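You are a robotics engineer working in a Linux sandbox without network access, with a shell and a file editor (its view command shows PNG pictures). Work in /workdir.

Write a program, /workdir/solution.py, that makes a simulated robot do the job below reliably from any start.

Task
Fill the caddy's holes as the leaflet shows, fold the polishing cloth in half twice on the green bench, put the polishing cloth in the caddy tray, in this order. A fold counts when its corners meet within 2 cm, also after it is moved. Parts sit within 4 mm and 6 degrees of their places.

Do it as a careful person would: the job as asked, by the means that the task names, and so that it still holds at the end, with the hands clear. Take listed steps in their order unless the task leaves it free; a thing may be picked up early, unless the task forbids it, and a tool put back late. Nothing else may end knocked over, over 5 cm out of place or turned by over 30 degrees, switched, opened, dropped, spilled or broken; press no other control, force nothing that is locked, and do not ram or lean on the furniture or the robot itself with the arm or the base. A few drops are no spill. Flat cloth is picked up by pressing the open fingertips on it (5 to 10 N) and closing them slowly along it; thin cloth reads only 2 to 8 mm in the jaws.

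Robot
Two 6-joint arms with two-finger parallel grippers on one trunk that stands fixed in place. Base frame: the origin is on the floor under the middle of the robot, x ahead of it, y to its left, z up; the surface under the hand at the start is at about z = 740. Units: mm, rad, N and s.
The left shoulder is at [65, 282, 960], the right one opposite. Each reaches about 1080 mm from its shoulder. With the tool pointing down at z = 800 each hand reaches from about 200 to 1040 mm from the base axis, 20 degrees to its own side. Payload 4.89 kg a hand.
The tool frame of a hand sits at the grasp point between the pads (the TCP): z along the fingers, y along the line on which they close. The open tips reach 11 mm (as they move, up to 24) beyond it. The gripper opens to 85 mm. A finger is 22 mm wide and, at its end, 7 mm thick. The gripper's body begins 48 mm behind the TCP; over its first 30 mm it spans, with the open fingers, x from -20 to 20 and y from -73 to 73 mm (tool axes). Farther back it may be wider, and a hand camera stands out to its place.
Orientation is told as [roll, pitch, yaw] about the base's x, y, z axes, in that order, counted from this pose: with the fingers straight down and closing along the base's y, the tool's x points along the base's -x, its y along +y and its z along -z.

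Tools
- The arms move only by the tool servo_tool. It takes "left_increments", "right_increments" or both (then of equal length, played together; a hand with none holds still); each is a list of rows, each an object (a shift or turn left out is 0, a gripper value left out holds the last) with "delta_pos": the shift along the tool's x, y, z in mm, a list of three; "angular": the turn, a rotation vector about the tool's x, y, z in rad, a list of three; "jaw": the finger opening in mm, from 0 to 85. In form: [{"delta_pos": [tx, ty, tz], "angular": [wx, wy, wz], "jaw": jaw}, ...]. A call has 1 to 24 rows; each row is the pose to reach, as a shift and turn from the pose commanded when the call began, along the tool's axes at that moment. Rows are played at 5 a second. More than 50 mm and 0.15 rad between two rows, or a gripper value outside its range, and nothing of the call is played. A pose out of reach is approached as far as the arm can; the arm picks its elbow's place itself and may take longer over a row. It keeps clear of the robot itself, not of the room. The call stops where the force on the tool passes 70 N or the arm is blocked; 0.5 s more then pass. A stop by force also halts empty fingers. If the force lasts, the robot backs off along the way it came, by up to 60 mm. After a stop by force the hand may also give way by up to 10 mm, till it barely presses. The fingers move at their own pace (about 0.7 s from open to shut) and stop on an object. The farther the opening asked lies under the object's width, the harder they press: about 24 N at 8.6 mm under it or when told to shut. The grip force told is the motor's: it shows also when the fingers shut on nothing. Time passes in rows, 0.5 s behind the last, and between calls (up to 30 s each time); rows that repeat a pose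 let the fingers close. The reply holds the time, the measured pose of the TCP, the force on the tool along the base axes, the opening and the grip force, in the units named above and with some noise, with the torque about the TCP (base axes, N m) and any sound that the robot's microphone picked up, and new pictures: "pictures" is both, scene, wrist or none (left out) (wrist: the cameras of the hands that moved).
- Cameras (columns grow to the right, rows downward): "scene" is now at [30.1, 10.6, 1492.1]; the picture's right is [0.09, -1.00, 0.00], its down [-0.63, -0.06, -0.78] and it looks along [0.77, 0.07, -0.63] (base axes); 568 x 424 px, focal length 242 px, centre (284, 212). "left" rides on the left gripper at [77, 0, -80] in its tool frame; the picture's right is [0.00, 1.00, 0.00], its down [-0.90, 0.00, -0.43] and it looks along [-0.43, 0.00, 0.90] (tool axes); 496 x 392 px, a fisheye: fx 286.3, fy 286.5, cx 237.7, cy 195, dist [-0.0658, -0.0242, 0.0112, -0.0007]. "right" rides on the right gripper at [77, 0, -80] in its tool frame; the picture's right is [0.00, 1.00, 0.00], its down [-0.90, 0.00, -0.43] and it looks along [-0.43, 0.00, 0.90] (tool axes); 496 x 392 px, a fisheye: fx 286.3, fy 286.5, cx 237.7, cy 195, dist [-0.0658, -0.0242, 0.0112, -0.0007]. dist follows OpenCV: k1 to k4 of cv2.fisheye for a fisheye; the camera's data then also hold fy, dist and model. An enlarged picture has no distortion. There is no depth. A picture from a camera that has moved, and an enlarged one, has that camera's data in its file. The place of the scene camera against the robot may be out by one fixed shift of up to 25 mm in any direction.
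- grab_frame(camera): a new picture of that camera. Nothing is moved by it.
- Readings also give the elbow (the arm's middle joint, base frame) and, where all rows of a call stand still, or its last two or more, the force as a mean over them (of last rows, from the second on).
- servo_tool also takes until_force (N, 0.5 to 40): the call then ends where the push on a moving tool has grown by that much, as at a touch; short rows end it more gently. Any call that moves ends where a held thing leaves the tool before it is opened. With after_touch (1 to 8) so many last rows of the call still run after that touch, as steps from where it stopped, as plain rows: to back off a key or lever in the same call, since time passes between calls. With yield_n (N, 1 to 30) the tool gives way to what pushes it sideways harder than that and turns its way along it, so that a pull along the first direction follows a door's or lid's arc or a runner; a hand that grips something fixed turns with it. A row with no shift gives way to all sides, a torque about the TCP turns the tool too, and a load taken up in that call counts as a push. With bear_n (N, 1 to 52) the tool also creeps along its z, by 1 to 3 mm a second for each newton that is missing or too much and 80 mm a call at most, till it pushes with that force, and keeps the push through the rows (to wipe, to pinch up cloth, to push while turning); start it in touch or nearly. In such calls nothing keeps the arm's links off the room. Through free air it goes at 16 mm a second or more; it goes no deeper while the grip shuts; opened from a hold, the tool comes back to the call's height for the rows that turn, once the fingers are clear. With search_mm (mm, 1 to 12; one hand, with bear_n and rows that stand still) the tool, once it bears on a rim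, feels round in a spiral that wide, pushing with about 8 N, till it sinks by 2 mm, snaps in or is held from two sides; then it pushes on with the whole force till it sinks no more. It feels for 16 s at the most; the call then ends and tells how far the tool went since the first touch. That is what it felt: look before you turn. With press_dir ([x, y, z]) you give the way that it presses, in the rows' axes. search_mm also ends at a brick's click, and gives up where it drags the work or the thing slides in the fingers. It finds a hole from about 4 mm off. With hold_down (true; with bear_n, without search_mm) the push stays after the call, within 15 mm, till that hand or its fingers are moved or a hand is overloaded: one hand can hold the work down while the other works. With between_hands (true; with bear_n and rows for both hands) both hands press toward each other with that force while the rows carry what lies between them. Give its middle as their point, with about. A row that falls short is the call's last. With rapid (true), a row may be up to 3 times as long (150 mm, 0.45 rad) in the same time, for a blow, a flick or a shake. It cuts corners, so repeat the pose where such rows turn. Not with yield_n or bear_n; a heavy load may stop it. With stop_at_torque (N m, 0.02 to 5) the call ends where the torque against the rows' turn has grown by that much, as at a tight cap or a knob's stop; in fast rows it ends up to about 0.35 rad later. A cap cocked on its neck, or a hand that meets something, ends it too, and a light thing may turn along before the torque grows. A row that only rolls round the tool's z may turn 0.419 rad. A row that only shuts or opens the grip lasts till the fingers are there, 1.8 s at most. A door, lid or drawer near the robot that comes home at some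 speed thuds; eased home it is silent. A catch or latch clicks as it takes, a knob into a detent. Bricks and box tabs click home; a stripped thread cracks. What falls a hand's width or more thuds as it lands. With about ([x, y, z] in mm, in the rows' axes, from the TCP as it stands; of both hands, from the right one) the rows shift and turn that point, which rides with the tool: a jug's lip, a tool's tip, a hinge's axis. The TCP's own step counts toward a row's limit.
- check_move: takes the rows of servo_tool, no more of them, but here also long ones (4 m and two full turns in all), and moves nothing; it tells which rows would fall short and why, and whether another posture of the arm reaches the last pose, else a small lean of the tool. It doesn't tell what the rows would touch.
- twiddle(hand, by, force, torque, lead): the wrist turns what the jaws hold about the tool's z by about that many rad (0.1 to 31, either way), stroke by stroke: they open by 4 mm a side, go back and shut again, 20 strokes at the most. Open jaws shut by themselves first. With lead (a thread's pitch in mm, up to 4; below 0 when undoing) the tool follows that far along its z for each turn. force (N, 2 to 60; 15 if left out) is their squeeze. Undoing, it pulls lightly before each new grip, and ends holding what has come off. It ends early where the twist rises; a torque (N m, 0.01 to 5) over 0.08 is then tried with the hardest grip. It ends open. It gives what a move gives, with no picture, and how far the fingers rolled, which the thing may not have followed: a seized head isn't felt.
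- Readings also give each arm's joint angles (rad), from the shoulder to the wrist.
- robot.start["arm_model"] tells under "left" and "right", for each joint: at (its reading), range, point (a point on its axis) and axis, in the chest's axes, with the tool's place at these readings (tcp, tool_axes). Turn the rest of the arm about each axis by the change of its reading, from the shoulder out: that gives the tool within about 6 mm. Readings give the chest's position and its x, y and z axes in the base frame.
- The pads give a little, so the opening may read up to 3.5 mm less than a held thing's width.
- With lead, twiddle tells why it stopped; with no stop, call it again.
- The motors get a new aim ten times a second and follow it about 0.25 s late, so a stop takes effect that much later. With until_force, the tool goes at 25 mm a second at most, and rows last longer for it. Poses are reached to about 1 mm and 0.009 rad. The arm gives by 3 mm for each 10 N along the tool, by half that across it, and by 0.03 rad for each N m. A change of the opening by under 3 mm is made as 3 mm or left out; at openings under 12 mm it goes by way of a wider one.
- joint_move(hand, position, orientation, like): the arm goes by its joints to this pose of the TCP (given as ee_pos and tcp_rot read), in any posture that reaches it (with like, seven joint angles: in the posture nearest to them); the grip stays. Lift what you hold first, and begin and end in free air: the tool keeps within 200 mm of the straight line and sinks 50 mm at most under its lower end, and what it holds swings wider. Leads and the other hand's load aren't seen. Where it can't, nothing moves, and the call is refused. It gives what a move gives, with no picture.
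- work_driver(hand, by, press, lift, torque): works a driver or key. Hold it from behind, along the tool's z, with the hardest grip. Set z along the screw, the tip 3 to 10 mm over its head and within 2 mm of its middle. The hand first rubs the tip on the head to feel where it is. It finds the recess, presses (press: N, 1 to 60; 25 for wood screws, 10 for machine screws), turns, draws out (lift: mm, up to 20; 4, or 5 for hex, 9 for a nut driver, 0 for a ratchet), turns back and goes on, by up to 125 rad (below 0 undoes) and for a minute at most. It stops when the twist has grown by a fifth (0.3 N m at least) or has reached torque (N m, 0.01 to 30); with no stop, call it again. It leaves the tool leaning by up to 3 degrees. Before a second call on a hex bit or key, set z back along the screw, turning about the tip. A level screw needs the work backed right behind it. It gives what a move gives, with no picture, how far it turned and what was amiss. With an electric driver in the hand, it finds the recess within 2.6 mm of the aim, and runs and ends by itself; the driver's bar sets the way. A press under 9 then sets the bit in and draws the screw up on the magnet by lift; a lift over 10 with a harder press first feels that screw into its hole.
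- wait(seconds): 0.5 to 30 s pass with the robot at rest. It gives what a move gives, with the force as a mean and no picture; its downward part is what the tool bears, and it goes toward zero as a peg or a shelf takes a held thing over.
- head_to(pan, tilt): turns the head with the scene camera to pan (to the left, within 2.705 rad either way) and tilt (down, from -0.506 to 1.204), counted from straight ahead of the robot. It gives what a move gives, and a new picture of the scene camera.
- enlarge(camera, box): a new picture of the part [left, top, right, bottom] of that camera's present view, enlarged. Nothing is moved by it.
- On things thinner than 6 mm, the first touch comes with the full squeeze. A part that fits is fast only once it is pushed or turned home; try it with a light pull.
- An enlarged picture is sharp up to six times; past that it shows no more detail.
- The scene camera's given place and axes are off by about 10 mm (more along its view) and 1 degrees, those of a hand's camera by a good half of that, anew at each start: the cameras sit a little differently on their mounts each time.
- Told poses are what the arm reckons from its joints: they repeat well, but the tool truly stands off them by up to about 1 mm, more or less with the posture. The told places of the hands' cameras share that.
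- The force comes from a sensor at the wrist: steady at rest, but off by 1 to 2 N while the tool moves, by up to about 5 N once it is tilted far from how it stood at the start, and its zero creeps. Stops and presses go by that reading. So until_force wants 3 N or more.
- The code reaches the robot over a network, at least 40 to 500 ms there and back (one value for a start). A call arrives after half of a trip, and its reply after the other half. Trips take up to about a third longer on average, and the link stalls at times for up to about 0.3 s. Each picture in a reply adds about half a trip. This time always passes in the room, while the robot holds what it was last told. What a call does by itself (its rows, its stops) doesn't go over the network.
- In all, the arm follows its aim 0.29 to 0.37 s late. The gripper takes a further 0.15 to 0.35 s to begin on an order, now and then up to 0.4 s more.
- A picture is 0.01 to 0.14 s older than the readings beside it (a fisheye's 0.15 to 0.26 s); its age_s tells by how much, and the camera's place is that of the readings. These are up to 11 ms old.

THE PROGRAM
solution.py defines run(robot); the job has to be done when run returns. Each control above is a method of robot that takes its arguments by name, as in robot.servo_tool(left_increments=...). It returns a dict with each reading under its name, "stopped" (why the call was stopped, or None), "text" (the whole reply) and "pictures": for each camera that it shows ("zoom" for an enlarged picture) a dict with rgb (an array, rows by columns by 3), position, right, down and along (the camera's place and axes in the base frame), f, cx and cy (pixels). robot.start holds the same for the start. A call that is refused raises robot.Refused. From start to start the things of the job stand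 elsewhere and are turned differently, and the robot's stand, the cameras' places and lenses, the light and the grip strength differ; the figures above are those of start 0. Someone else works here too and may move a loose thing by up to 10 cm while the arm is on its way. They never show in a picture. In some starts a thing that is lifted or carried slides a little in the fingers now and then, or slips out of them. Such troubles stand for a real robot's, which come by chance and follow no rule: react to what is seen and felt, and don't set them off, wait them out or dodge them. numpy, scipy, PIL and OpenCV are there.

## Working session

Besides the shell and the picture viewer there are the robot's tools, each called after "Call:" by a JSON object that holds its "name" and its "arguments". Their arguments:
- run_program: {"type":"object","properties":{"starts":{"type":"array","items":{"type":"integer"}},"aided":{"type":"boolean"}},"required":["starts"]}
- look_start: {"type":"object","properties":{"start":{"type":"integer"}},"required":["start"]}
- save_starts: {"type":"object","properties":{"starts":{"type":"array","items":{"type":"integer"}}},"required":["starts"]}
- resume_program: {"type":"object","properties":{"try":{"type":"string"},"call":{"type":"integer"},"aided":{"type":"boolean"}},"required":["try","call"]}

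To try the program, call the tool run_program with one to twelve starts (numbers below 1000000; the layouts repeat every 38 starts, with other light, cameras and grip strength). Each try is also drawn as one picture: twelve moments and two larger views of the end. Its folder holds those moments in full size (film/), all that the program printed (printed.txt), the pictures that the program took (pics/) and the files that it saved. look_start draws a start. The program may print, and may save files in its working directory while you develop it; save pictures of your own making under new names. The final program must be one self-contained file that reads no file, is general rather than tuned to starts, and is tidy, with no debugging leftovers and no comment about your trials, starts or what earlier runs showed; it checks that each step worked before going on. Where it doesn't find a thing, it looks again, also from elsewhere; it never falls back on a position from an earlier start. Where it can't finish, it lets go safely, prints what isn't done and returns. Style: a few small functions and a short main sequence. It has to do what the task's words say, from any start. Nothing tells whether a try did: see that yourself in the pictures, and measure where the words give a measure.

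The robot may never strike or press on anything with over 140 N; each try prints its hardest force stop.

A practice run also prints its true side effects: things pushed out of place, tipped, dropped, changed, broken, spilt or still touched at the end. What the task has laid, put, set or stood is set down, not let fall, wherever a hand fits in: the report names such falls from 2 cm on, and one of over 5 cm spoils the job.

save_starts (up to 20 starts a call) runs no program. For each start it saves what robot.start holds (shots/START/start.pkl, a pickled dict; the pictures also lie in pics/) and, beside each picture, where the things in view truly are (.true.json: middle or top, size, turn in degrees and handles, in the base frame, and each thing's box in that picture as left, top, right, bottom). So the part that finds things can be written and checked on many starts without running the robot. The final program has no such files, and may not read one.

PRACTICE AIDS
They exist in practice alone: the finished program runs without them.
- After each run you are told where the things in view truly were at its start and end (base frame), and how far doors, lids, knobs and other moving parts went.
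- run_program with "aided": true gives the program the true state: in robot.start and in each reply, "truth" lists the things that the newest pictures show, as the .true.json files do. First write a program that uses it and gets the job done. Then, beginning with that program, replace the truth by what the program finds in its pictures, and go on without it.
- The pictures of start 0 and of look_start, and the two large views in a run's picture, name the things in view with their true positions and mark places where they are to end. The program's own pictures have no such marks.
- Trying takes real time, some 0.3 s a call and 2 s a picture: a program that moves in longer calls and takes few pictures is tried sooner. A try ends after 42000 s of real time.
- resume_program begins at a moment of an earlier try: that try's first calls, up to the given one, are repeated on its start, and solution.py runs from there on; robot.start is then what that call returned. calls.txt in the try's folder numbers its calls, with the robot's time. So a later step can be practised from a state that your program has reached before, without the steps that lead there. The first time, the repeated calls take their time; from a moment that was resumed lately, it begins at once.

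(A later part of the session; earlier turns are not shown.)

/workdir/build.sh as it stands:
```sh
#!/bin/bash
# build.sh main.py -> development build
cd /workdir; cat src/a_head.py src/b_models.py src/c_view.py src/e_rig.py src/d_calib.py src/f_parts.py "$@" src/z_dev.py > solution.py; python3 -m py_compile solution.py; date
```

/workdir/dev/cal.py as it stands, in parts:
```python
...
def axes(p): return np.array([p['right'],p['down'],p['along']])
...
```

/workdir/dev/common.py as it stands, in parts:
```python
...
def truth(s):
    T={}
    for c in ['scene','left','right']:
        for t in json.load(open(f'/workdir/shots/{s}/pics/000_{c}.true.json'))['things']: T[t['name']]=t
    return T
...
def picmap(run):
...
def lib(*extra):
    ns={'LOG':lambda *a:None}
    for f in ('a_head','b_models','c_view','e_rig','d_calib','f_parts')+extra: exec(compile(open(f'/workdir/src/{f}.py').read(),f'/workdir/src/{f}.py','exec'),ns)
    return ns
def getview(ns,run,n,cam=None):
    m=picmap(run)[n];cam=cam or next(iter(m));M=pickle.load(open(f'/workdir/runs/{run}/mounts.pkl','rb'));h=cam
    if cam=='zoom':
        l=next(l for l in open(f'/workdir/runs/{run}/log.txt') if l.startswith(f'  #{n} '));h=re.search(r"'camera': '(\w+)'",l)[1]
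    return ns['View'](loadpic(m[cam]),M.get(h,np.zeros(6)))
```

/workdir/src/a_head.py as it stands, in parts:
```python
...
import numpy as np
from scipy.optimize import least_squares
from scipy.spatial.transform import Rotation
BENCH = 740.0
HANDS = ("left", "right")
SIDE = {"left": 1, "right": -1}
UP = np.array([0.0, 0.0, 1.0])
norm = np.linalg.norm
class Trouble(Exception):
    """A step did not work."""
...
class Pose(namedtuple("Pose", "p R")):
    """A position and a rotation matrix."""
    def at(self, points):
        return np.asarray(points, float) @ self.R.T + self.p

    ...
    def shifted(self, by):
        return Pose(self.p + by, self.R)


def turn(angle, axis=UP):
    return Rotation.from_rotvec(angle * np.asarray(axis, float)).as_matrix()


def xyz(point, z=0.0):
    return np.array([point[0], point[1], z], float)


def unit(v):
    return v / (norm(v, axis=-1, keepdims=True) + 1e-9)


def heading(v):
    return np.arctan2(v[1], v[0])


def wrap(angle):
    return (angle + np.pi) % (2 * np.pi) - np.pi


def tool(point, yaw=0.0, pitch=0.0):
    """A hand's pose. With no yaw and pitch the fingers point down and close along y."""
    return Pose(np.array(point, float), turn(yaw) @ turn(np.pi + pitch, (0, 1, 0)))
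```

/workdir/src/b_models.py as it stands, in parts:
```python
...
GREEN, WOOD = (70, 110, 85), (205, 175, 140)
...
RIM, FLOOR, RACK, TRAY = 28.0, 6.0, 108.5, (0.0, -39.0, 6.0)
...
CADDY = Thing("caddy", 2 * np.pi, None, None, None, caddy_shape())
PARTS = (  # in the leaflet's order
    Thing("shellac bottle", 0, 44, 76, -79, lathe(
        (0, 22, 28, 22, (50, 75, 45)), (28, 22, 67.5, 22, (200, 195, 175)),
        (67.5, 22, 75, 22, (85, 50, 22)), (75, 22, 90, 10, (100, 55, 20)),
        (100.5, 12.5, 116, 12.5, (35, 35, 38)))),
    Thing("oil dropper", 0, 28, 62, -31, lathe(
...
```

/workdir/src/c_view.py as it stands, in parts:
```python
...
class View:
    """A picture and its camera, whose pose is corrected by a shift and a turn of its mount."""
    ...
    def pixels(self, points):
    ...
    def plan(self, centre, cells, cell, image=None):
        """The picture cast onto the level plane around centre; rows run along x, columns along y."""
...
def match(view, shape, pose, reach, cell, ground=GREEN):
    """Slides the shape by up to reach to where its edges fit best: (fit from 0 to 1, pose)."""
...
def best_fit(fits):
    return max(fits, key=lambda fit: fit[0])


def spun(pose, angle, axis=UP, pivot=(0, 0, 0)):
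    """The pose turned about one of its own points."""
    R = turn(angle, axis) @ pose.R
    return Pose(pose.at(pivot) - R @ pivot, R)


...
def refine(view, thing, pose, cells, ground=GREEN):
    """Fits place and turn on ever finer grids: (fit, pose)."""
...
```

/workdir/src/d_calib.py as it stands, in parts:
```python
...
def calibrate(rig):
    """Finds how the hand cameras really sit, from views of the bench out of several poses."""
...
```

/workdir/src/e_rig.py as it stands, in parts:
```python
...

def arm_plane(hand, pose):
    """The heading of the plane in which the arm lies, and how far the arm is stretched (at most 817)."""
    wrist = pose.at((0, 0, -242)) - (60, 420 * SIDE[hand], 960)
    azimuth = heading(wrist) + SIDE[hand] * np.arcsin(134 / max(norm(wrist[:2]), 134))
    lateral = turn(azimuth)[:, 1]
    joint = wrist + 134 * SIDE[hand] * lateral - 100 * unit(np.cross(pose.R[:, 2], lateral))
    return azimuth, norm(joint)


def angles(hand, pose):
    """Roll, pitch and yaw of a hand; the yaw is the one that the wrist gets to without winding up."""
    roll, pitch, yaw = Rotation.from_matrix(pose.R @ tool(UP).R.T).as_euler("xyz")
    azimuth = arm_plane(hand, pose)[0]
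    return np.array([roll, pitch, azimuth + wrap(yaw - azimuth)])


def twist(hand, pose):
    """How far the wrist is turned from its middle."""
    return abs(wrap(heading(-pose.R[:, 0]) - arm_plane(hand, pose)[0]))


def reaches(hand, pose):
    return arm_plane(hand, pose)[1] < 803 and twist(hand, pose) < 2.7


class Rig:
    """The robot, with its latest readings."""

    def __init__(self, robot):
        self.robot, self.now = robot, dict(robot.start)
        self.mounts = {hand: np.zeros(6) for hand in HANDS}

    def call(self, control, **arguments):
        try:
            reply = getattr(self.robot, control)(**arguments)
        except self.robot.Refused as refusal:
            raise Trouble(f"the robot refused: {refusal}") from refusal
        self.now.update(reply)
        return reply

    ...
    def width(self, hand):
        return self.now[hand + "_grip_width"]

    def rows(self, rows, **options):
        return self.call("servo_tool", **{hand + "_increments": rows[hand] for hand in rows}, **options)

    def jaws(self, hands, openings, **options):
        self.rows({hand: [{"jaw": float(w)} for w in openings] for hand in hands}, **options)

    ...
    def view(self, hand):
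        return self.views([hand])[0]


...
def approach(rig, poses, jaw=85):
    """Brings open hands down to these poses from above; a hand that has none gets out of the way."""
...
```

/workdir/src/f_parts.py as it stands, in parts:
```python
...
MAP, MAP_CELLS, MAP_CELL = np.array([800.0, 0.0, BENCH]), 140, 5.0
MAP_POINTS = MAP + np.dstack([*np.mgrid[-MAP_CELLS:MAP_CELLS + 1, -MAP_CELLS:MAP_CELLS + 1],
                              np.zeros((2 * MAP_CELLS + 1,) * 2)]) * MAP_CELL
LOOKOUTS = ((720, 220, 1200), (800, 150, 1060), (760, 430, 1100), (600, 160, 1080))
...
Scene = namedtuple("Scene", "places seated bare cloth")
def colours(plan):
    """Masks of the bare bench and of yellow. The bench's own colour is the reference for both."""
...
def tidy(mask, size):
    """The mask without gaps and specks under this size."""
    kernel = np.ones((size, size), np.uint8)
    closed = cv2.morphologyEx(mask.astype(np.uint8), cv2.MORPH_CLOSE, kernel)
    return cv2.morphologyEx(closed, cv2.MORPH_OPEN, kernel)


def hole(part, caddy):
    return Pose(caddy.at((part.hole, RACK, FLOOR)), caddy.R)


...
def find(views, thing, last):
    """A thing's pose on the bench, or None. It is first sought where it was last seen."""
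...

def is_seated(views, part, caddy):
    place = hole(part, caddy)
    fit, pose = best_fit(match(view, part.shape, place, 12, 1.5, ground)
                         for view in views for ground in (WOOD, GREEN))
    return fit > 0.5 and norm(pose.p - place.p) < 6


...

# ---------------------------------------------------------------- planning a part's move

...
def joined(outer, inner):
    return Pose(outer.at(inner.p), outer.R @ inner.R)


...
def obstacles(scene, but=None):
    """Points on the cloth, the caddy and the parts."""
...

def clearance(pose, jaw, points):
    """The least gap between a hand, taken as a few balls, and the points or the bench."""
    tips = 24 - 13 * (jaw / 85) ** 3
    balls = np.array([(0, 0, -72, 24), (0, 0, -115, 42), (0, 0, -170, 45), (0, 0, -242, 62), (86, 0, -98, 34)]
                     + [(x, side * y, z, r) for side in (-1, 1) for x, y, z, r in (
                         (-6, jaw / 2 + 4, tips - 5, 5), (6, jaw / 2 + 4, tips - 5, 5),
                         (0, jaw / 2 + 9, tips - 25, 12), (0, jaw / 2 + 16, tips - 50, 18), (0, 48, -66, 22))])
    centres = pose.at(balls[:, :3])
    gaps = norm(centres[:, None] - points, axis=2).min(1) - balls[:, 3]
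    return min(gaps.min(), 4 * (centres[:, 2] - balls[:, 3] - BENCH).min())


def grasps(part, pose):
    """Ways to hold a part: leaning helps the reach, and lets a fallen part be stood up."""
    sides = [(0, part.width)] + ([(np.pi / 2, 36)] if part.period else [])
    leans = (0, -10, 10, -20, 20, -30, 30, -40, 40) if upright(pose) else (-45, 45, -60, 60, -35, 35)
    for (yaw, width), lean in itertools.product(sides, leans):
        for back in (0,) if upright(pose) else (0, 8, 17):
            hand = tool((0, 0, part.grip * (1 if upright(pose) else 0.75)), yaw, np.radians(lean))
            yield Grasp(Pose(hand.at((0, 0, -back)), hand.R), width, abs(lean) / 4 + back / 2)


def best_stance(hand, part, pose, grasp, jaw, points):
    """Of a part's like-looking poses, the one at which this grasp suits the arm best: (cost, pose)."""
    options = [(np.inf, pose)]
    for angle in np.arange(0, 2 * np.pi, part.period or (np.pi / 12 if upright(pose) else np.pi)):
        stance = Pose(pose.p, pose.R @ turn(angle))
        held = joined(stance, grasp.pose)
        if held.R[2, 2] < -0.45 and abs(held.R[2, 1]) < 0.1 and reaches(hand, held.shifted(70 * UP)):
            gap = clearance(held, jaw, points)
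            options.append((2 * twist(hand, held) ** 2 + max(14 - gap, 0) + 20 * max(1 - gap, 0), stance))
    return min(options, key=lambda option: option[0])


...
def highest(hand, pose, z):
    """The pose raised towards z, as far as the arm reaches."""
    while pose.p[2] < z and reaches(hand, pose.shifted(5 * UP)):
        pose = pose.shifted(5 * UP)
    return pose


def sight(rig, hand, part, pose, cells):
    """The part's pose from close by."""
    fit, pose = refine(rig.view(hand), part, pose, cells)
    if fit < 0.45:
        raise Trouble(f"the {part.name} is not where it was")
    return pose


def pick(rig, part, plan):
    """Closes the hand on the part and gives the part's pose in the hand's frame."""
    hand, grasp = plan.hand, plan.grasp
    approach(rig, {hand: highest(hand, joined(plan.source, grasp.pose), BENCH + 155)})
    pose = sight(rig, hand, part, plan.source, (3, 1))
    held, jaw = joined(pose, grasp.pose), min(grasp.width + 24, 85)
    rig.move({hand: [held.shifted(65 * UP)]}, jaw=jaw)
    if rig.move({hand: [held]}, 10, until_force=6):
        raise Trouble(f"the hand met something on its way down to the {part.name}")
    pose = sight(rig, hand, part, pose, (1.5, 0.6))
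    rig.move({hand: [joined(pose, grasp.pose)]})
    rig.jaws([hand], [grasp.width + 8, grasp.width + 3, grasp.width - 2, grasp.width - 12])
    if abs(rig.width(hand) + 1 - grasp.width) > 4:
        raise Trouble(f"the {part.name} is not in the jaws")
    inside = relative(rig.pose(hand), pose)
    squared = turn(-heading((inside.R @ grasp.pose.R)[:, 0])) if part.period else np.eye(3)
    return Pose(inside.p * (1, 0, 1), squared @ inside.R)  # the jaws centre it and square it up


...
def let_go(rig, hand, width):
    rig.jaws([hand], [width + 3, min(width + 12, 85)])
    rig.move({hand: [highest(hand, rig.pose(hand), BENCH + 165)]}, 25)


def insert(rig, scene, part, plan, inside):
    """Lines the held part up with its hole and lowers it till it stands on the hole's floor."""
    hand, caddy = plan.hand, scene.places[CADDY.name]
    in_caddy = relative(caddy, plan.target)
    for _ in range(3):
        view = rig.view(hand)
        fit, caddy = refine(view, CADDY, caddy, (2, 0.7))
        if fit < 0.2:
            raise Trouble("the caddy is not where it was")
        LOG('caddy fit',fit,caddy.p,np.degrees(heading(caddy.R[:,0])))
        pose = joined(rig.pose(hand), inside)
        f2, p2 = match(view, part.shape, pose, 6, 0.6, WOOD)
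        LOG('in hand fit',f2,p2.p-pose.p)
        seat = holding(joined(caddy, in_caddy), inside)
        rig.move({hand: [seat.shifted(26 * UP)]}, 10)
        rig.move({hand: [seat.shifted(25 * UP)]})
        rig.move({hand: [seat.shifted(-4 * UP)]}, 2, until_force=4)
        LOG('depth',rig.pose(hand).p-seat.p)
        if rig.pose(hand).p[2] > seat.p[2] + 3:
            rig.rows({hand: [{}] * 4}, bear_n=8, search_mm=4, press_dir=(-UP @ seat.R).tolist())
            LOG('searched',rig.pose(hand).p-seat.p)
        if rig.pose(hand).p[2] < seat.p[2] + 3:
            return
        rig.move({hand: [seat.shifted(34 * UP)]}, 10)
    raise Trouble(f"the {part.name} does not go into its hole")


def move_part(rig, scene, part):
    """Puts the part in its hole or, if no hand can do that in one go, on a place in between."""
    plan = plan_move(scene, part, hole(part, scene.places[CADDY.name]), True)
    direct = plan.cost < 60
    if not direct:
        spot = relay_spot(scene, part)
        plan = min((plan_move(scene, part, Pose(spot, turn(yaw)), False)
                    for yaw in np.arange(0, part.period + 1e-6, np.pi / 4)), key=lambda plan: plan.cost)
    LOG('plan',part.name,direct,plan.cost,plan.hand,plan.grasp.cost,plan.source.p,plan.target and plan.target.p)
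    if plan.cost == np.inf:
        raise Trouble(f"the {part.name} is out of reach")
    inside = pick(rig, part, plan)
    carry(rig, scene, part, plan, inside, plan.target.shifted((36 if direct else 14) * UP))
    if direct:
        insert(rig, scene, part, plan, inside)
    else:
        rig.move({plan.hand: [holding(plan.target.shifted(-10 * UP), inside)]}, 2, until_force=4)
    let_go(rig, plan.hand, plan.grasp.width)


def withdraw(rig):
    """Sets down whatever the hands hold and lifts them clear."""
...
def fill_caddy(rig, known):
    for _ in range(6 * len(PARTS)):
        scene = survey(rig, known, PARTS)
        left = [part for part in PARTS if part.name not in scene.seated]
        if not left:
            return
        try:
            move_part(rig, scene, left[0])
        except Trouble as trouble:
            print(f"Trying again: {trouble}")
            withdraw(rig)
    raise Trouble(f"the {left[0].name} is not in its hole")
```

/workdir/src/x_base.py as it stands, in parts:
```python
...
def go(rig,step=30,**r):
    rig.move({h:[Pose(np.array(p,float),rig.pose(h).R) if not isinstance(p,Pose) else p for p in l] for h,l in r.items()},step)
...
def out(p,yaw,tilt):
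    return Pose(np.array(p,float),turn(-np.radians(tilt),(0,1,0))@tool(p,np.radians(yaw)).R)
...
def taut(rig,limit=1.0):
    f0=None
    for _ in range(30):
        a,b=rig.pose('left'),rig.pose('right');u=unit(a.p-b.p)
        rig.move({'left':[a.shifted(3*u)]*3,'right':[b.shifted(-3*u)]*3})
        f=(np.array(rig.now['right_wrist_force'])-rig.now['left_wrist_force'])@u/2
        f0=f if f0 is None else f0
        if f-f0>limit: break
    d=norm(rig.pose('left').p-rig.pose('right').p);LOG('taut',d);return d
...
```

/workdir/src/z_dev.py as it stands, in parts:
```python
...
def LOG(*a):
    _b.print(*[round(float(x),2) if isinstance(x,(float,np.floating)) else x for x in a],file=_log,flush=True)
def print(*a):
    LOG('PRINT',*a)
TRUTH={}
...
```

```bash
cd /workdir; mkdir -p old; cp -r src old/src1; python3 - <<'F'
import re
p='src/e_rig.py';s=open(p).read()
s=s.replace('''def arm_plane(hand, pose):
    """The heading of the plane in which the arm lies, and how far the arm is stretched (at most 817)."""
    wrist = pose.at((0, 0, -242)) - (60, 420 * SIDE[hand], 960)
    azimuth = heading(wrist) + SIDE[hand] * np.arcsin(134 / max(norm(wrist[:2]), 134))
    lateral = turn(azimuth)[:, 1]
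    joint = wrist + 134 * SIDE[hand] * lateral - 100 * unit(np.cross(pose.R[:, 2], lateral))
    return azimuth, norm(joint)
''','''def arm_plane(hand, pose):
    """The heading of the plane in which the arm lies, how far the arm is stretched (at most 817)
    and the way from the wrist to the joint before it."""
    wrist = pose.at((0, 0, -242)) - (60, 420 * SIDE[hand], 960)
    azimuth = heading(wrist) + SIDE[hand] * np.arcsin(134 / max(norm(wrist[:2]), 134))
    lateral = turn(azimuth)[:, 1]
    link = -100 * unit(np.cross(pose.R[:, 2], lateral))
    return azimuth, norm(wrist + link + 134 * SIDE[hand] * lateral), link
''')
s=s.replace('''

class Rig:''','''

def leaned(hand, pose):
    """The pose, leant about the fingertips as little as the arm's reach requires."""
    axis = turn(arm_plane(hand, pose)[0])[:, 1]
    for lean in np.arange(0, 0.9, 0.03):
        leant = spun(pose, -lean, axis, (0, 0, tips(0))).shifted(11 * np.sin(lean) * UP)
        if reaches(hand, leant):
            break
    return leant


def tips(jaw):
    """How far the fingertips reach beyond the TCP."""
    return 24 - 13 * (jaw / 85) ** 3


def body(hand, pose, jaw):
    """A hand with its camera and wrist, taken as a few balls: (centres, radii)."""
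    end = tips(jaw)
    balls = np.array([(0, 0, -242, 56), (0, 0, -242, 54), (0, 0, -170, 45), (0, 0, -115, 42), (0, 0, -72, 24),
                      (86, 0, -98, 34)]
                     + [(x, side * y, z, r) for side in (-1, 1) for x, y, z, r in (
                         (-6, jaw / 2 + 4, end - 5, 5), (6, jaw / 2 + 4, end - 5, 5),
                         (0, jaw / 2 + 9, end - 25, 12), (0, jaw / 2 + 16, end - 50, 18), (0, 48, -66, 22))])
    centres = pose.at(balls[:, :3])
    centres[0] += arm_plane(hand, pose)[2]
    return centres, balls[:, 3]


def clearance(hand, pose, jaw, points):
    """The least gap between a hand and the points."""
    centres, radii = body(hand, pose, jaw)
    return (norm(centres[:, None] - points, axis=2).min(1) - radii).min()


def apart(poses, jaw):
    """The least gap between the two hands."""
    (a, radii), (b, _) = (body(hand, poses[hand], jaw) for hand in HANDS)
    return (norm(a[:, None] - b, axis=2) - radii - radii[:, None]).min()


class Rig:''')
open(p,'w').write(s)

p='src/f_parts.py';s=open(p).read()
a=s.index('def clearance(');b=s.index('def grasps(')
s=s[:a]+s[b:]
s=s.replace('''            gap = clearance(held, jaw, points)
''','''            centres, radii = body(hand, held, jaw)
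            gap = min(clearance(hand, held, jaw, points), 4 * (centres[:, 2] - radii - BENCH).min())
''')
a=s.index('def is_seated(');b=s.index('# ---------------------------------------------------------------- planning a part')
s=s[:a]+'''def is_seated(views, part, caddy, last):
    """Whether a part shows in its hole. A poorer sight will do if it was felt to go in there."""
    place = hole(part, caddy)
    showing = [(np.maximum(points, (-np.inf, -np.inf, RIM - FLOOR)), colour) for points, colour in part.shape]
    fit, pose = best_fit(match(view, showing, place, 12, 1.5, ground) for view in views for ground in (WOOD, GREEN))
    felt = last is not None and norm(last.p - place.p) < 15
    return fit > (0.45 if felt else 0.58) and norm(pose.p - place.p) < 7


def survey(rig, known, wanted):
    """Looks over the bench, from further places if need be, till the caddy and the wanted parts are found."""
    places, seated, masks = {}, set(), []
    for x, y, z in LOOKOUTS:
        rig.move({hand: [tool((x, side * y, z))] for hand, side in SIDE.items()}, jaw=85)
        views = rig.views(HANDS)
        masks += [colours(view.plan(MAP, MAP_CELLS, MAP_CELL)) for view in views]
        for thing in (CADDY, *PARTS):
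            if thing.name in places:
                continue
            last = known.get(thing.name)
            if CADDY.name in places and is_seated(views, thing, places[CADDY.name], last):
                seated.add(thing.name)
                places[thing.name] = hole(thing, places[CADDY.name])
            elif (pose := find(views, thing, last)) is not None:
                places[thing.name] = pose
        if all(thing.name in places for thing in (CADDY, *wanted)):
            known.update(places)
            bare, yellow = np.any(masks, 0)
            return Scene(places, seated, tidy(bare, 3), tidy(yellow & ~bare, 3))
    raise Trouble("not found: " + ", ".join(t.name for t in (CADDY, *wanted) if t.name not in places))


'''+s[b:]
a=s.index('def sight(');b=s.index('    rig.jaws([hand], [grasp.width + 8')
s=s[:a]+'''def sight(rig, hand, part, pose):
    """The part's pose from close by."""
    fit, pose = refine(rig.view(hand), part, pose, (3, 1))
    if fit < 0.45:
        raise Trouble(f"the {part.name} is not where it was")
    return pose


def pick(rig, part, plan):
    """Closes the hand on the part and gives the part's pose in the hand's frame."""
    hand, grasp = plan.hand, plan.grasp
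    approach(rig, {hand: highest(hand, joined(plan.source, grasp.pose), BENCH + 155)})
    pose = sight(rig, hand, part, plan.source)
    rig.move({hand: [joined(pose, grasp.pose).shifted(65 * UP)]}, jaw=min(grasp.width + 24, 85))
    pose = sight(rig, hand, part, pose)
    held = joined(pose, grasp.pose)
    if rig.move({hand: [held.shifted(60 * UP), held]}, 10, until_force=6):
        raise Trouble(f"the hand met something on its way down to the {part.name}")
    fit, closer = refine(rig.view(hand), part, pose, (1.5, 0.6))
    LOG('closer',fit,closer.p-pose.p)
    if fit > 0.45:
        pose = closer
        rig.move({hand: [joined(pose, grasp.pose)]})
'''+s[b:]
s=s.replace('''        if rig.pose(hand).p[2] > seat.p[2] + 3:
            rig.rows({hand: [{}] * 4}, bear_n=8, search_mm=4, press_dir=(-UP @ seat.R).tolist())
            LOG('searched',rig.pose(hand).p-seat.p)
        if rig.pose(hand).p[2] < seat.p[2] + 3:
            return
''','''        short = rig.pose(hand).p[2] - seat.p[2]
        if short > 3:
            feeling = {"search_mm": 4} if short > 16 else {}
            rig.rows({hand: [{}] * 8}, bear_n=8, press_dir=(-UP @ seat.R).tolist(), **feeling)
            LOG('searched',rig.pose(hand).p-seat.p)
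        if rig.pose(hand).p[2] < seat.p[2] + 9:
            return
''')
s=s.replace('''    """Puts the part in its hole or, if no hand can do that in one go, on a place in between."""''','''    """Puts the part in its hole or, if no hand can do that in one go, on a place in between.
    Gives its new pose."""''')
s=s.replace('''    let_go(rig, plan.hand, plan.grasp.width)

''','''    let_go(rig, plan.hand, plan.grasp.width)
    return plan.target

''')
s=s.replace('''            move_part(rig, scene, left[0])''','''            known[left[0].name] = move_part(rig, scene, left[0])''')
s=s.replace('''        if not left:
            return
''','''        if not left:
            return scene
''')
open(p,'w').write(s)
F
cat > src/g_cloth.py <<'F'
# ---------------------------------------------------------------- seeing the cloth

CLOTH = 297.0  # its side
OPENING = 64.0  # of the jaws before a pinch

Corner = namedtuple("Corner", "p inward angle doubt arc")  # arc: its place along the outline
Sheet = namedtuple("Sheet", "outline corners cover")  # cover: the share of the whole cloth's area
Site = namedtuple("Site", "front left right points")  # the free part of the bench, and the caddy


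def find_site(scene):
    """The bench's front edge and left end, and how near to the caddy a hand may work."""
    _, labels, stats, _ = cv2.connectedComponentsWithStats(tidy(scene.bare | scene.cloth, 7))
    top = labels == 1 + stats[1:, cv2.CC_STAT_AREA].argmax()
    front = np.median([MAP_POINTS[column.argmax(), 0, 0] for column in top.T if column.sum() > 60])
    left = np.median([MAP_POINTS[0, row, 1].max() for row in top if row.sum() > 100])
    points = obstacles(scene._replace(cloth=0 * scene.cloth))
    right = (points[:, 1] + np.where(points[:, 2] > BENCH + 70, 100, 50)).max()
    return Site(front, left, max(right, -90), points)


def corners_of(outline):
    """The pointed places of an outline. The less one is like a flat corner of the cloth, the more doubt."""
    def angle(span):
        a, b = (np.roll(outline, k, 0) - outline for k in (span, -span))
        return np.degrees(np.arctan2(np.cross(b, a)[:, 2], (a * b).sum(1))) % 360

    near, middle, far = angle(12), angle(25), angle(45)
    corners = []
    for i in np.argsort(near + middle):
        if middle[i] < 125 and all(norm(outline[i] - other.p) > 25 for other in corners):
            a, b = (unit(outline[(i + k * 32) % len(outline)] - outline[(i + k * 5) % len(outline)]) for k in (-1, 1))
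            doubt = (max(near[i] - 104, 0) + max(middle[i] - 98, 0) + 0.5 * max(far[i] - 96, 0)
                     + 0.3 * max(85 - middle[i], 0))
            inward = unit(outline[i - 25] + outline[(i + 25) % len(outline)] - 2 * outline[i] + 10 * (a + b))
            corners.append(Corner(outline[i] - 2 * inward, inward, middle[i], doubt, i))
    return sorted(corners, key=lambda corner: corner.arc)


def sheet_in(views, centre):
    """The cloth as these pictures show it, or None."""
    cells = 420
    bare, yellow = np.any([colours(view.plan(centre, cells, 1.0)) for view in views], 0)
    contours = cv2.findContours(tidy(yellow & ~bare, 3), cv2.RETR_EXTERNAL, cv2.CHAIN_APPROX_NONE)[0]
    contour = max(contours, key=cv2.contourArea, default=None)
    if contour is None or cv2.contourArea(contour) < 4000:
        return None
    points = gaussian_filter1d(contour[:, 0, ::-1] - float(cells), 1.5, axis=0, mode="wrap")
    arc = np.r_[0, np.cumsum(norm(np.diff(points, axis=0), axis=1))]
    outline = centre + np.stack([np.interp(np.arange(arc[-1]), arc, c) for c in (*points.T, 0 * arc)], 1)
    return Sheet(outline, corners_of(outline), cv2.contourArea(contour) / CLOTH ** 2)


def see_cloth(rig, site):
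    """Looks at the cloth from above with both hands."""
    for dx, dy, z in ((150, 140, 1130), (100, 300, 1200), (200, 0, 1200)):
        centre = np.array([site.front + dx, site.right + dy, BENCH + 2])
        spots = {"left": centre[1] + 90, "right": min(centre[1] - 190, 0)}
        rig.move({hand: [leaned(hand, tool((centre[0], y, z), 0, 0.1))] for hand, y in spots.items()}, jaw=85)
        if sheet := sheet_in(rig.views(HANDS), centre):
            SHEET(rig, sheet)
            return sheet
    raise Trouble("the cloth is not to be seen")


def is_flat(sheet):
    corners = np.array([corner.p for corner in sheet.corners if corner.doubt < 15])
    if len(corners) != 4 or sheet.cover < 0.92:
        return False
    return np.abs(norm(corners - np.roll(corners, 1, 0), axis=1) - CLOTH).max() < 16


# ---------------------------------------------------------------- handling the cloth

def fingertips(point, yaw, pitch=0.0, jaw=0.0):
    """The hand's pose with the lowest edge of its fingertips at the point's height."""
    pose = tool(point, yaw, pitch)
    return pose.shifted(-tips(jaw) * pose.R[:, 2] + 11 * abs(np.sin(pitch)) * UP)


def pinches(hand, corner, site):
    """The poses in which a hand can pinch up a corner, closing across it."""
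    inset = np.clip(19 / np.tan(np.radians(corner.angle) / 2), 18, 28)
    for back in (0, np.pi):
        pose = fingertips(xyz(corner.p + inset * corner.inward, BENCH + 3), heading(corner.inward) + back, 0, OPENING)
        fingers = pose.at([(0, side * (OPENING / 2 + 4), 0) for side in (-1, 1)])
        if (reaches(hand, pose) and fingers[:, 0].min() > site.front - 2
                and clearance(hand, pose, OPENING, site.points) > 4):
            yield pose


def pinch(rig, poses, opening=OPENING):
    """Presses the open fingertips down and closes them slowly along the bench."""
    rig.move({hand: [pose] for hand, pose in poses.items()}, 15, jaw=opening)
    for _ in range(5):
        closing = [{"jaw": float(w)} for w in np.arange(max(map(rig.width, poses)) - 5, 3, -5)] + [{"jaw": 0}] * 2
        if not rig.rows({hand: [{}] * 4 + closing for hand in poses}, bear_n=7)["stopped"]:
            break
    if min(map(rig.width, poses)) < 0.4:
        raise Trouble("the fingers have missed the cloth")


def release(rig, hands):
    rig.jaws(hands, [15, 30, 50])
    rig.move({hand: [leaned(hand, rig.pose(hand).shifted(130 * UP))] for hand in hands}, 30)


def abreast(centre, angle, span, yaws):
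    """Both hands' poses, with the fingertips span apart on a line square to the heading angle."""
    across = turn(angle)[:, 1] * span / 2
    return {hand: leaned(hand, fingertips(centre + side * across, angle + yaw))
            for (hand, side), yaw in zip(SIDE.items(), yaws)}


def together(stops):
    return {hand: [stop[hand] for stop in stops] for hand in stops[0]}


def hoist_route(poses, centre, angle, span, yaws):
    """The way from two pinches up to a place abreast, on which the hands keep their distance."""
    left, right = (poses[hand].at((0, 0, tips(0))) for hand in HANDS)
    line = wrap(heading(left - right) - np.pi / 2)
    start = np.r_[(left + right) / 2 + 90 * UP, line, norm(left - right), [angles(h, poses[h])[2] - line for h in HANDS]]
    return [abreast(q[:3], q[3], q[4], q[5:]) for q in np.linspace(start, np.r_[centre, angle, span, yaws], 5)]


def tauten(rig):
    """Draws the hands apart till the cloth between them is barely taut. Gives the gain in span."""
    start = {hand: rig.pose(hand) for hand in HANDS}
    across = unit(start["left"].p - start["right"].p)

    def span():
        return (rig.pose("left").p - rig.pose("right").p) @ across

    def spread(to, repeat, **options):
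        rig.move({hand: [start[hand].shifted(side * (to - first) / 2 * across)] * repeat
                  for hand, side in SIDE.items()}, **options)
        return (np.array(rig.now["right_wrist_force"]) - rig.now["left_wrist_force"]) @ across / 2

    first = span()
    slack = spread(first, 2)
    for least, most in ((240, 290), (340, 340)):
        if span() < least - 10:
            spread(least, 1, step=4, until_force=3)
        while (pull := spread(span() + 5, 4) - slack) < 0.5 and span() < most:
            LOG('pull',span(),pull)
        LOG('pull',span(),pull)
        if pull >= 0.5:
            spread(span() - 2 - min(2 * pull, 12), 1)
            break
    return span() - first


# ---------------------------------------------------------------- spreading the cloth

Hold = namedtuple("Hold", "cost poses yaws span")


def holds(sheet, site, spent):
    """The ways to take two corners; the cheapest is likeliest to be the two ends of one edge."""
    for a, b in itertools.permutations(sheet.corners, 2):
        chord, arc = norm(a.p - b.p), abs(a.arc - b.arc)
        straight = chord / min(arc, len(sheet.outline) - arc)
        cost = (a.doubt + b.doubt + (45 if chord > CLOTH + 18 else 100 * min(1 - straight, 0.25))
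                + 0.1 * max(CLOTH - 15 - chord, 0)
                + sum(15 for corner in (a, b) for place in spent if norm((corner.p - place)[:2]) < 50))
        if chord < 130 or a.p[1] - b.p[1] < -0.2 * chord:
            continue
        for pair in itertools.product(pinches("left", a, site), pinches("right", b, site)):
            poses = dict(zip(HANDS, pair))
            backward = np.array([pose.R[:, 0] @ corner.inward > 0 for pose, corner in zip(pair, (a, b))])
            yaws = np.where(backward, 1, -1) * np.radians([45, -45])
            span = norm(pair[0].p - pair[1].p)
            route = hoist_route(poses, (site.front + 20, site.right + 140, BENCH + CLOTH), 0, span, yaws)
            if apart(poses, OPENING) > 8 and min(apart(stop, 0) for stop in route) > 8:
                yield Hold(cost + 2 * backward.sum() + sum(map(twist, HANDS, pair)), poses, yaws, span)


def hang(rig, hold, centre, angle):
    """Hangs the cloth from two corners over centre. Gives the hands' span."""
    approach(rig, {hand: pose.shifted(60 * UP) for hand, pose in hold.poses.items()}, OPENING)
    pinch(rig, hold.poses)
    span = hold.span - (12 if hold.span > 200 else 0)
    rig.move(together(hoist_route(hold.poses, centre, angle, span, hold.yaws)), 35)
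    span += tauten(rig)
    ZOOM(rig, centre - 150 * UP, 190)
    return span


def lay_by_two(rig, site, hold):
    """Hangs the cloth from two corners and lays it out, drawing it away from the front edge."""
    foot = np.array([site.front + 20, site.right + 150, BENCH])
    span = hang(rig, hold, foot + (CLOTH + 25) * UP, 0)
    foot[1] = site.right + max(span / 2, 135)
    length = CLOTH if span < 320 else CLOTH / np.sqrt(2)
    way = ((0, length + 25), (10, length - 10), (45, length - 30), (length, 30), (length + 25, 8))
    rig.move(together([abreast(foot + (x, 0, z), 0, span, hold.yaws) for x, z in way]), 30)


def lay_by_one(rig, site, sheet, spent):
    """Hangs the cloth from one corner and trails it along the bench, which brings other corners out."""
    options = [(corner.doubt + twist(hand, pose) + 10 * (hand == "right")
                + sum(25 for place in spent if norm((corner.p - place)[:2]) < 50), hand, pose)
               for corner in sheet.corners for hand in HANDS for pose in pinches(hand, corner, site)]
    if not options:
        raise Trouble("no corner of the cloth can be reached")
    _, hand, pose = min(options, key=lambda option: option[0])
    approach(rig, {hand: pose.shifted(60 * UP)}, OPENING)
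    pinch(rig, {hand: pose})
    middle = np.array([site.front + 120, min(site.right + 215, site.left - 260), BENCH])
    yaw = -SIDE[hand] * np.pi / 2
    way = [pose.shifted(120 * UP)] + [fingertips(middle + (0, SIDE[hand] * y, z), yaw)
                                       for y, z in ((-210, 425), (-170, 380), (170, 40), (205, 8))]
    rig.move({hand: [leaned(hand, stop) for stop in way]}, 35)


def set_down(rig):
    """Lowers the hands that hold cloth to the bench, and lets go."""
    holding = [hand for hand in HANDS if 0.4 < rig.width(hand) < 14 and rig.pose(hand).p[2] > BENCH + 50]
    if holding:
        rig.move({hand: [Pose(xyz(rig.pose(hand).p, BENCH + 50), rig.pose(hand).R)] for hand in holding}, 30)
    release(rig, [hand for hand in HANDS if rig.width(hand) < 80])


def spread(rig, site):
    """Lays the cloth out again and again, each time by its best corners, till it lies open and flat."""
    spent = []
    for _ in range(7):
        sheet = see_cloth(rig, site)
        if is_flat(sheet):
            return sheet
        hold = min(holds(sheet, site, spent), key=lambda hold: hold.cost, default=None)
        LOG('HOLD',hold and (round(hold.cost),[p.p for p in hold.poses.values()],hold.yaws,round(hold.span)))
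        try:
            if hold and hold.cost < 110:
                lay_by_two(rig, site, hold)
            else:
                lay_by_one(rig, site, sheet, spent)
        except Trouble as trouble:
            print(f"Trying again: {trouble}")
        spent = [rig.pose(hand).p for hand in HANDS]
        set_down(rig)
    raise Trouble("the cloth does not come to lie flat")


F
sed -i 's/^from scipy.optimize import least_squares/from scipy.ndimage import gaussian_filter1d\nfrom scipy.optimize import least_squares/' src/a_head.py
cat > src/y_main.py <<'F'
def run(robot):
    rig, known = Rig(robot), {}
    calibrate(rig)
    site = find_site(fill_caddy(rig, known))
    LOG('SITE',*site[:3]);_pickle.dump(tuple(site),open('site.pkl','wb'))
    spread(rig, site)
F
cat >> src/z_dev.py <<'F'
_SC={}
def ZOOM(rig,P,half=250):
    if 'c' not in _SC: _SC['c']=View(rig.call('grab_frame',camera='scene')['pictures']['scene'])
    c=_SC['c'];P=np.array(P,float);u,v=c.pixels(P);r=half*c.picture['f']/((P-c.eye)@c.axes[2])
    im=rig.call('enlarge',camera='scene',box=[int(max(0,u-r*1.33)),int(max(0,v-r)),int(min(568,u+r*1.33)),int(min(424,v+r))])['pictures']['zoom']['rgb']
    cv2.imwrite(f'my_{rig.robot.n:04d}z.jpg',im[...,::-1])
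_sheet_in=sheet_in
def sheet_in(views,centre,*a):
    _SC['v']=views,centre;return _sheet_in(views,centre,*a)
def SHEET(rig,sheet):
    views,centre=_SC['v'];c=xyz((sheet.outline.min(0)+sheet.outline.max(0))/2,centre[2]);N=260
    im=views[0].plan(c,N,1.0)[::-1,::-1,::-1].copy()
    px=lambda p:(int(N-(p[1]-c[1])),int(N-(p[0]-c[0])))
    for k in sheet.corners:
        cv2.line(im,px(k.p),px(k.p-20*k.inward),(255,255,255),2);cv2.putText(im,f'{k.doubt:.0f}',px(k.p-24*k.inward+(-6,10,0)),0,0.7,(255,255,255),2)
    t=TRUTH.get('polishing cloth')
    if t:
        for i,p in enumerate(t['own_corners']): cv2.circle(im,px(p),3,(0,0,255),-1);cv2.putText(im,str(i),px(np.array(p)+0.15*(c-p)),0,0.7,(0,0,200),2)
    cv2.putText(im,f'{sheet.cover:.2f}',(5,N*2-72),0,0.8,(255,255,255),2)
    cv2.imwrite(f'my_{rig.robot.n:04d}s.jpg',im[65:-65])
    LOG('SHEET',sheet.cover,*[f'({k.p[0]:.0f},{k.p[1]:.0f}) a{k.angle:.0f} d{k.doubt:.0f}' for k in sheet.corners])
F
./build.sh src/g_cloth.py src/y_main.py
cat > dev/t1.py <<'F'
import sys,time;sys.path.insert(0,'/workdir/dev')
from common import *
ns=lib('g_cloth');globals().update({k:v for k,v in ns.items() if not k.startswith('__')})
for s in (0,1,9,12,23,31):
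    run=f'008_start{s}';m=picmap(run)
    n=[n for n in m if len(m[n])==2][-1]
    views=[getview(ns,run,n,c) for c in HANDS]
    class R:
        def move(s,*a,**k):pass
        def views(s,h):return views
    sc=survey(R(),{},());site=find_site(sc);T=truth(s);b=T.get('green bench')
    print(s,sc.seated,site[:3],b and (b['top'][0]-b['size'][1]/2,b['top'][1]+b['size'][0]/2))
    sh=sheet_in(views,np.array([site.front+150,site.right+140,742.]))
    print(sh.cover,[(k.p[:2].round(),round(k.angle),round(k.doubt),round(np.degrees(heading(k.inward)))) for k in sh.corners],T['polishing cloth']['own_corners'])
    t=time.time();H=sorted(holds(sh,site,[]),key=lambda h:h.cost);print([(round(h.cost),[p.p.round() for p in h.poses.values()],h.yaws) for h in H[:2]],time.time()-t)
F
python3 dev/t1.py
```

```text
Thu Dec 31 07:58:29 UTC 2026
0 {'cork block', 'shellac bottle', 'beeswax jar', 'oil dropper'} (np.float64(530.0), np.float64(675.0), np.float64(-63.0555650790204)) (537.0, 670.0)
0.16647961092405536 [(array([603., 227.]), 114, 32, 38), (array([696., 248.]), 107, 29, 147), (array([694., 374.]), 90, 10, -157), (array([610., 432.]), 59, 8, -89), (array([569., 420.]), 78, 2, -26)] [[568.0, 421.0, 741.0], [669.0, 353.0, 741.0], [614.0, 224.0, 741.0], [697.0, 249.0, 746.0]]
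[(49, [array([590., 409., 761.]), array([618., 238., 761.])], array([-0.79,  0.79])), (53, [array([590., 409., 761.]), array([618., 238., 761.])], array([0.79, 0.79]))] 0.02727818489074707
1 {'cork block', 'shellac bottle', 'beeswax jar', 'oil dropper'} (np.float64(530.0), np.float64(575.0), -90) (537.0, 570.0)
0.17099729052591006 [(array([609., 114.]), 110, 37, 24), (array([641.,  99.]), 125, 45, 99), (array([723., 199.]), 94, 28, 160), (array([664., 311.]), 86, 10, -59)] [[662.0, 303.0, 741.0], [723.0, 209.0, 743.0], [606.0, 122.0, 741.0], [660.0, 145.0, 785.0]]
[(69, [array([675., 294., 761.]), array([625., 122., 761.])], array([-0.79,  0.79])), (73, [array([675., 294., 761.]), array([625., 122., 761.])], array([0.79, 0.79]))] 0.025867938995361328
9 {'shellac bottle', 'beeswax jar', 'oil dropper'} (np.float64(585.0), np.float64(475.0), np.float64(78.8786306717511)) None
0.2691902186851682 [(array([604., -83.]), 102, 19, 50), (array([665., -98.]), 110, 44, 101), (array([704., -78.]), 101, 19, 138), (array([734.,  77.]), 86, 25, -153), (array([672., 142.]), 125, 95, -126), (array([625., 154.]), 65, 6, -48)] [[623.0, 131.0, 741.0], [706.0, 81.0, 742.0], [625.0, -75.0, 741.0], [620.0, -77.0, 741.0]]
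[(45, [array([644., 133., 761.]), array([615., -69., 761.])], array([-0.79,  0.79])), (49, [array([644., 133., 761.]), array([615., -69., 761.])], array([0.79, 0.79]))] 0.12630057334899902
12 {'cork block', 'shellac bottle', 'beeswax jar', 'oil dropper'} (np.float64(585.0), np.float64(675.0), np.float64(103.74471968883394)) (587.0, 670.0)
0.18220363001507783 [(array([710., 188.]), 116, 43, 100), (array([762., 216.]), 105, 25, 145), (array([778., 312.]), 114, 64, 132), (array([698., 404.]), 99, 5, -34), (array([676., 206.]), 92, 0, 13)] [[700.0, 401.0, 741.0], [776.0, 313.0, 741.0], [674.0, 205.0, 741.0], [718.0, 225.0, 774.0]]
[(21, [array([713., 394., 761.]), array([694., 210., 761.])], array([-0.79,  0.79])), (24, [array([713., 394., 761.]), array([694., 210., 761.])], array([0.79, 0.79]))] 0.04202556610107422
23 {'cork block', 'shellac bottle', 'beeswax jar', 'oil dropper'} (np.float64(530.0), np.float64(475.0), -90) (537.0, 470.0)
0.19157342221315285 [(array([654.,  10.]), 110, 31, 94), (array([709.,  36.]), 109, 28, 143), (array([734., 136.]), 125, 77, 156), (array([671., 257.]), 73, 4, -50), (array([624., 182.]), 109, 46, -42), (array([619.,  39.]), 92, 6, -2)] [[667.0, 246.0, 741.0], [732.0, 155.0, 741.0], [618.0, 39.0, 741.0], [677.0, 58.0, 768.0]]
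[(40, [array([687., 238., 761.]), array([637.,  39., 761.])], array([-0.79,  0.79])), (44, [array([687., 238., 761.]), array([637.,  39., 761.])], array([0.79, 0.79]))] 0.09327292442321777
31 {'cork block', 'beeswax jar', 'oil dropper'} (np.float64(630.0), np.float64(575.0), np.float64(-66.06419392403276)) (637.0, 570.0)
0.1754752916369078 [(array([725., 114.]), 93, 0, 94), (array([714., 354.]), 76, 3, -50), (array([688., 295.]), 91, 35, -34), (array([703., 247.]), 77, 37, 85)] [[710.0, 345.0, 741.0], [780.0, 268.0, 742.0], [702.0, 135.0, 741.0], [694.0, 159.0, 766.0]]
[(32, [array([730., 335., 761.]), array([724., 132., 761.])], array([-0.79,  0.79])), (35, [array([730., 335., 761.]), array([724., 132., 761.])], array([-0.79, -0.79]))] 0.03087329864501953
```

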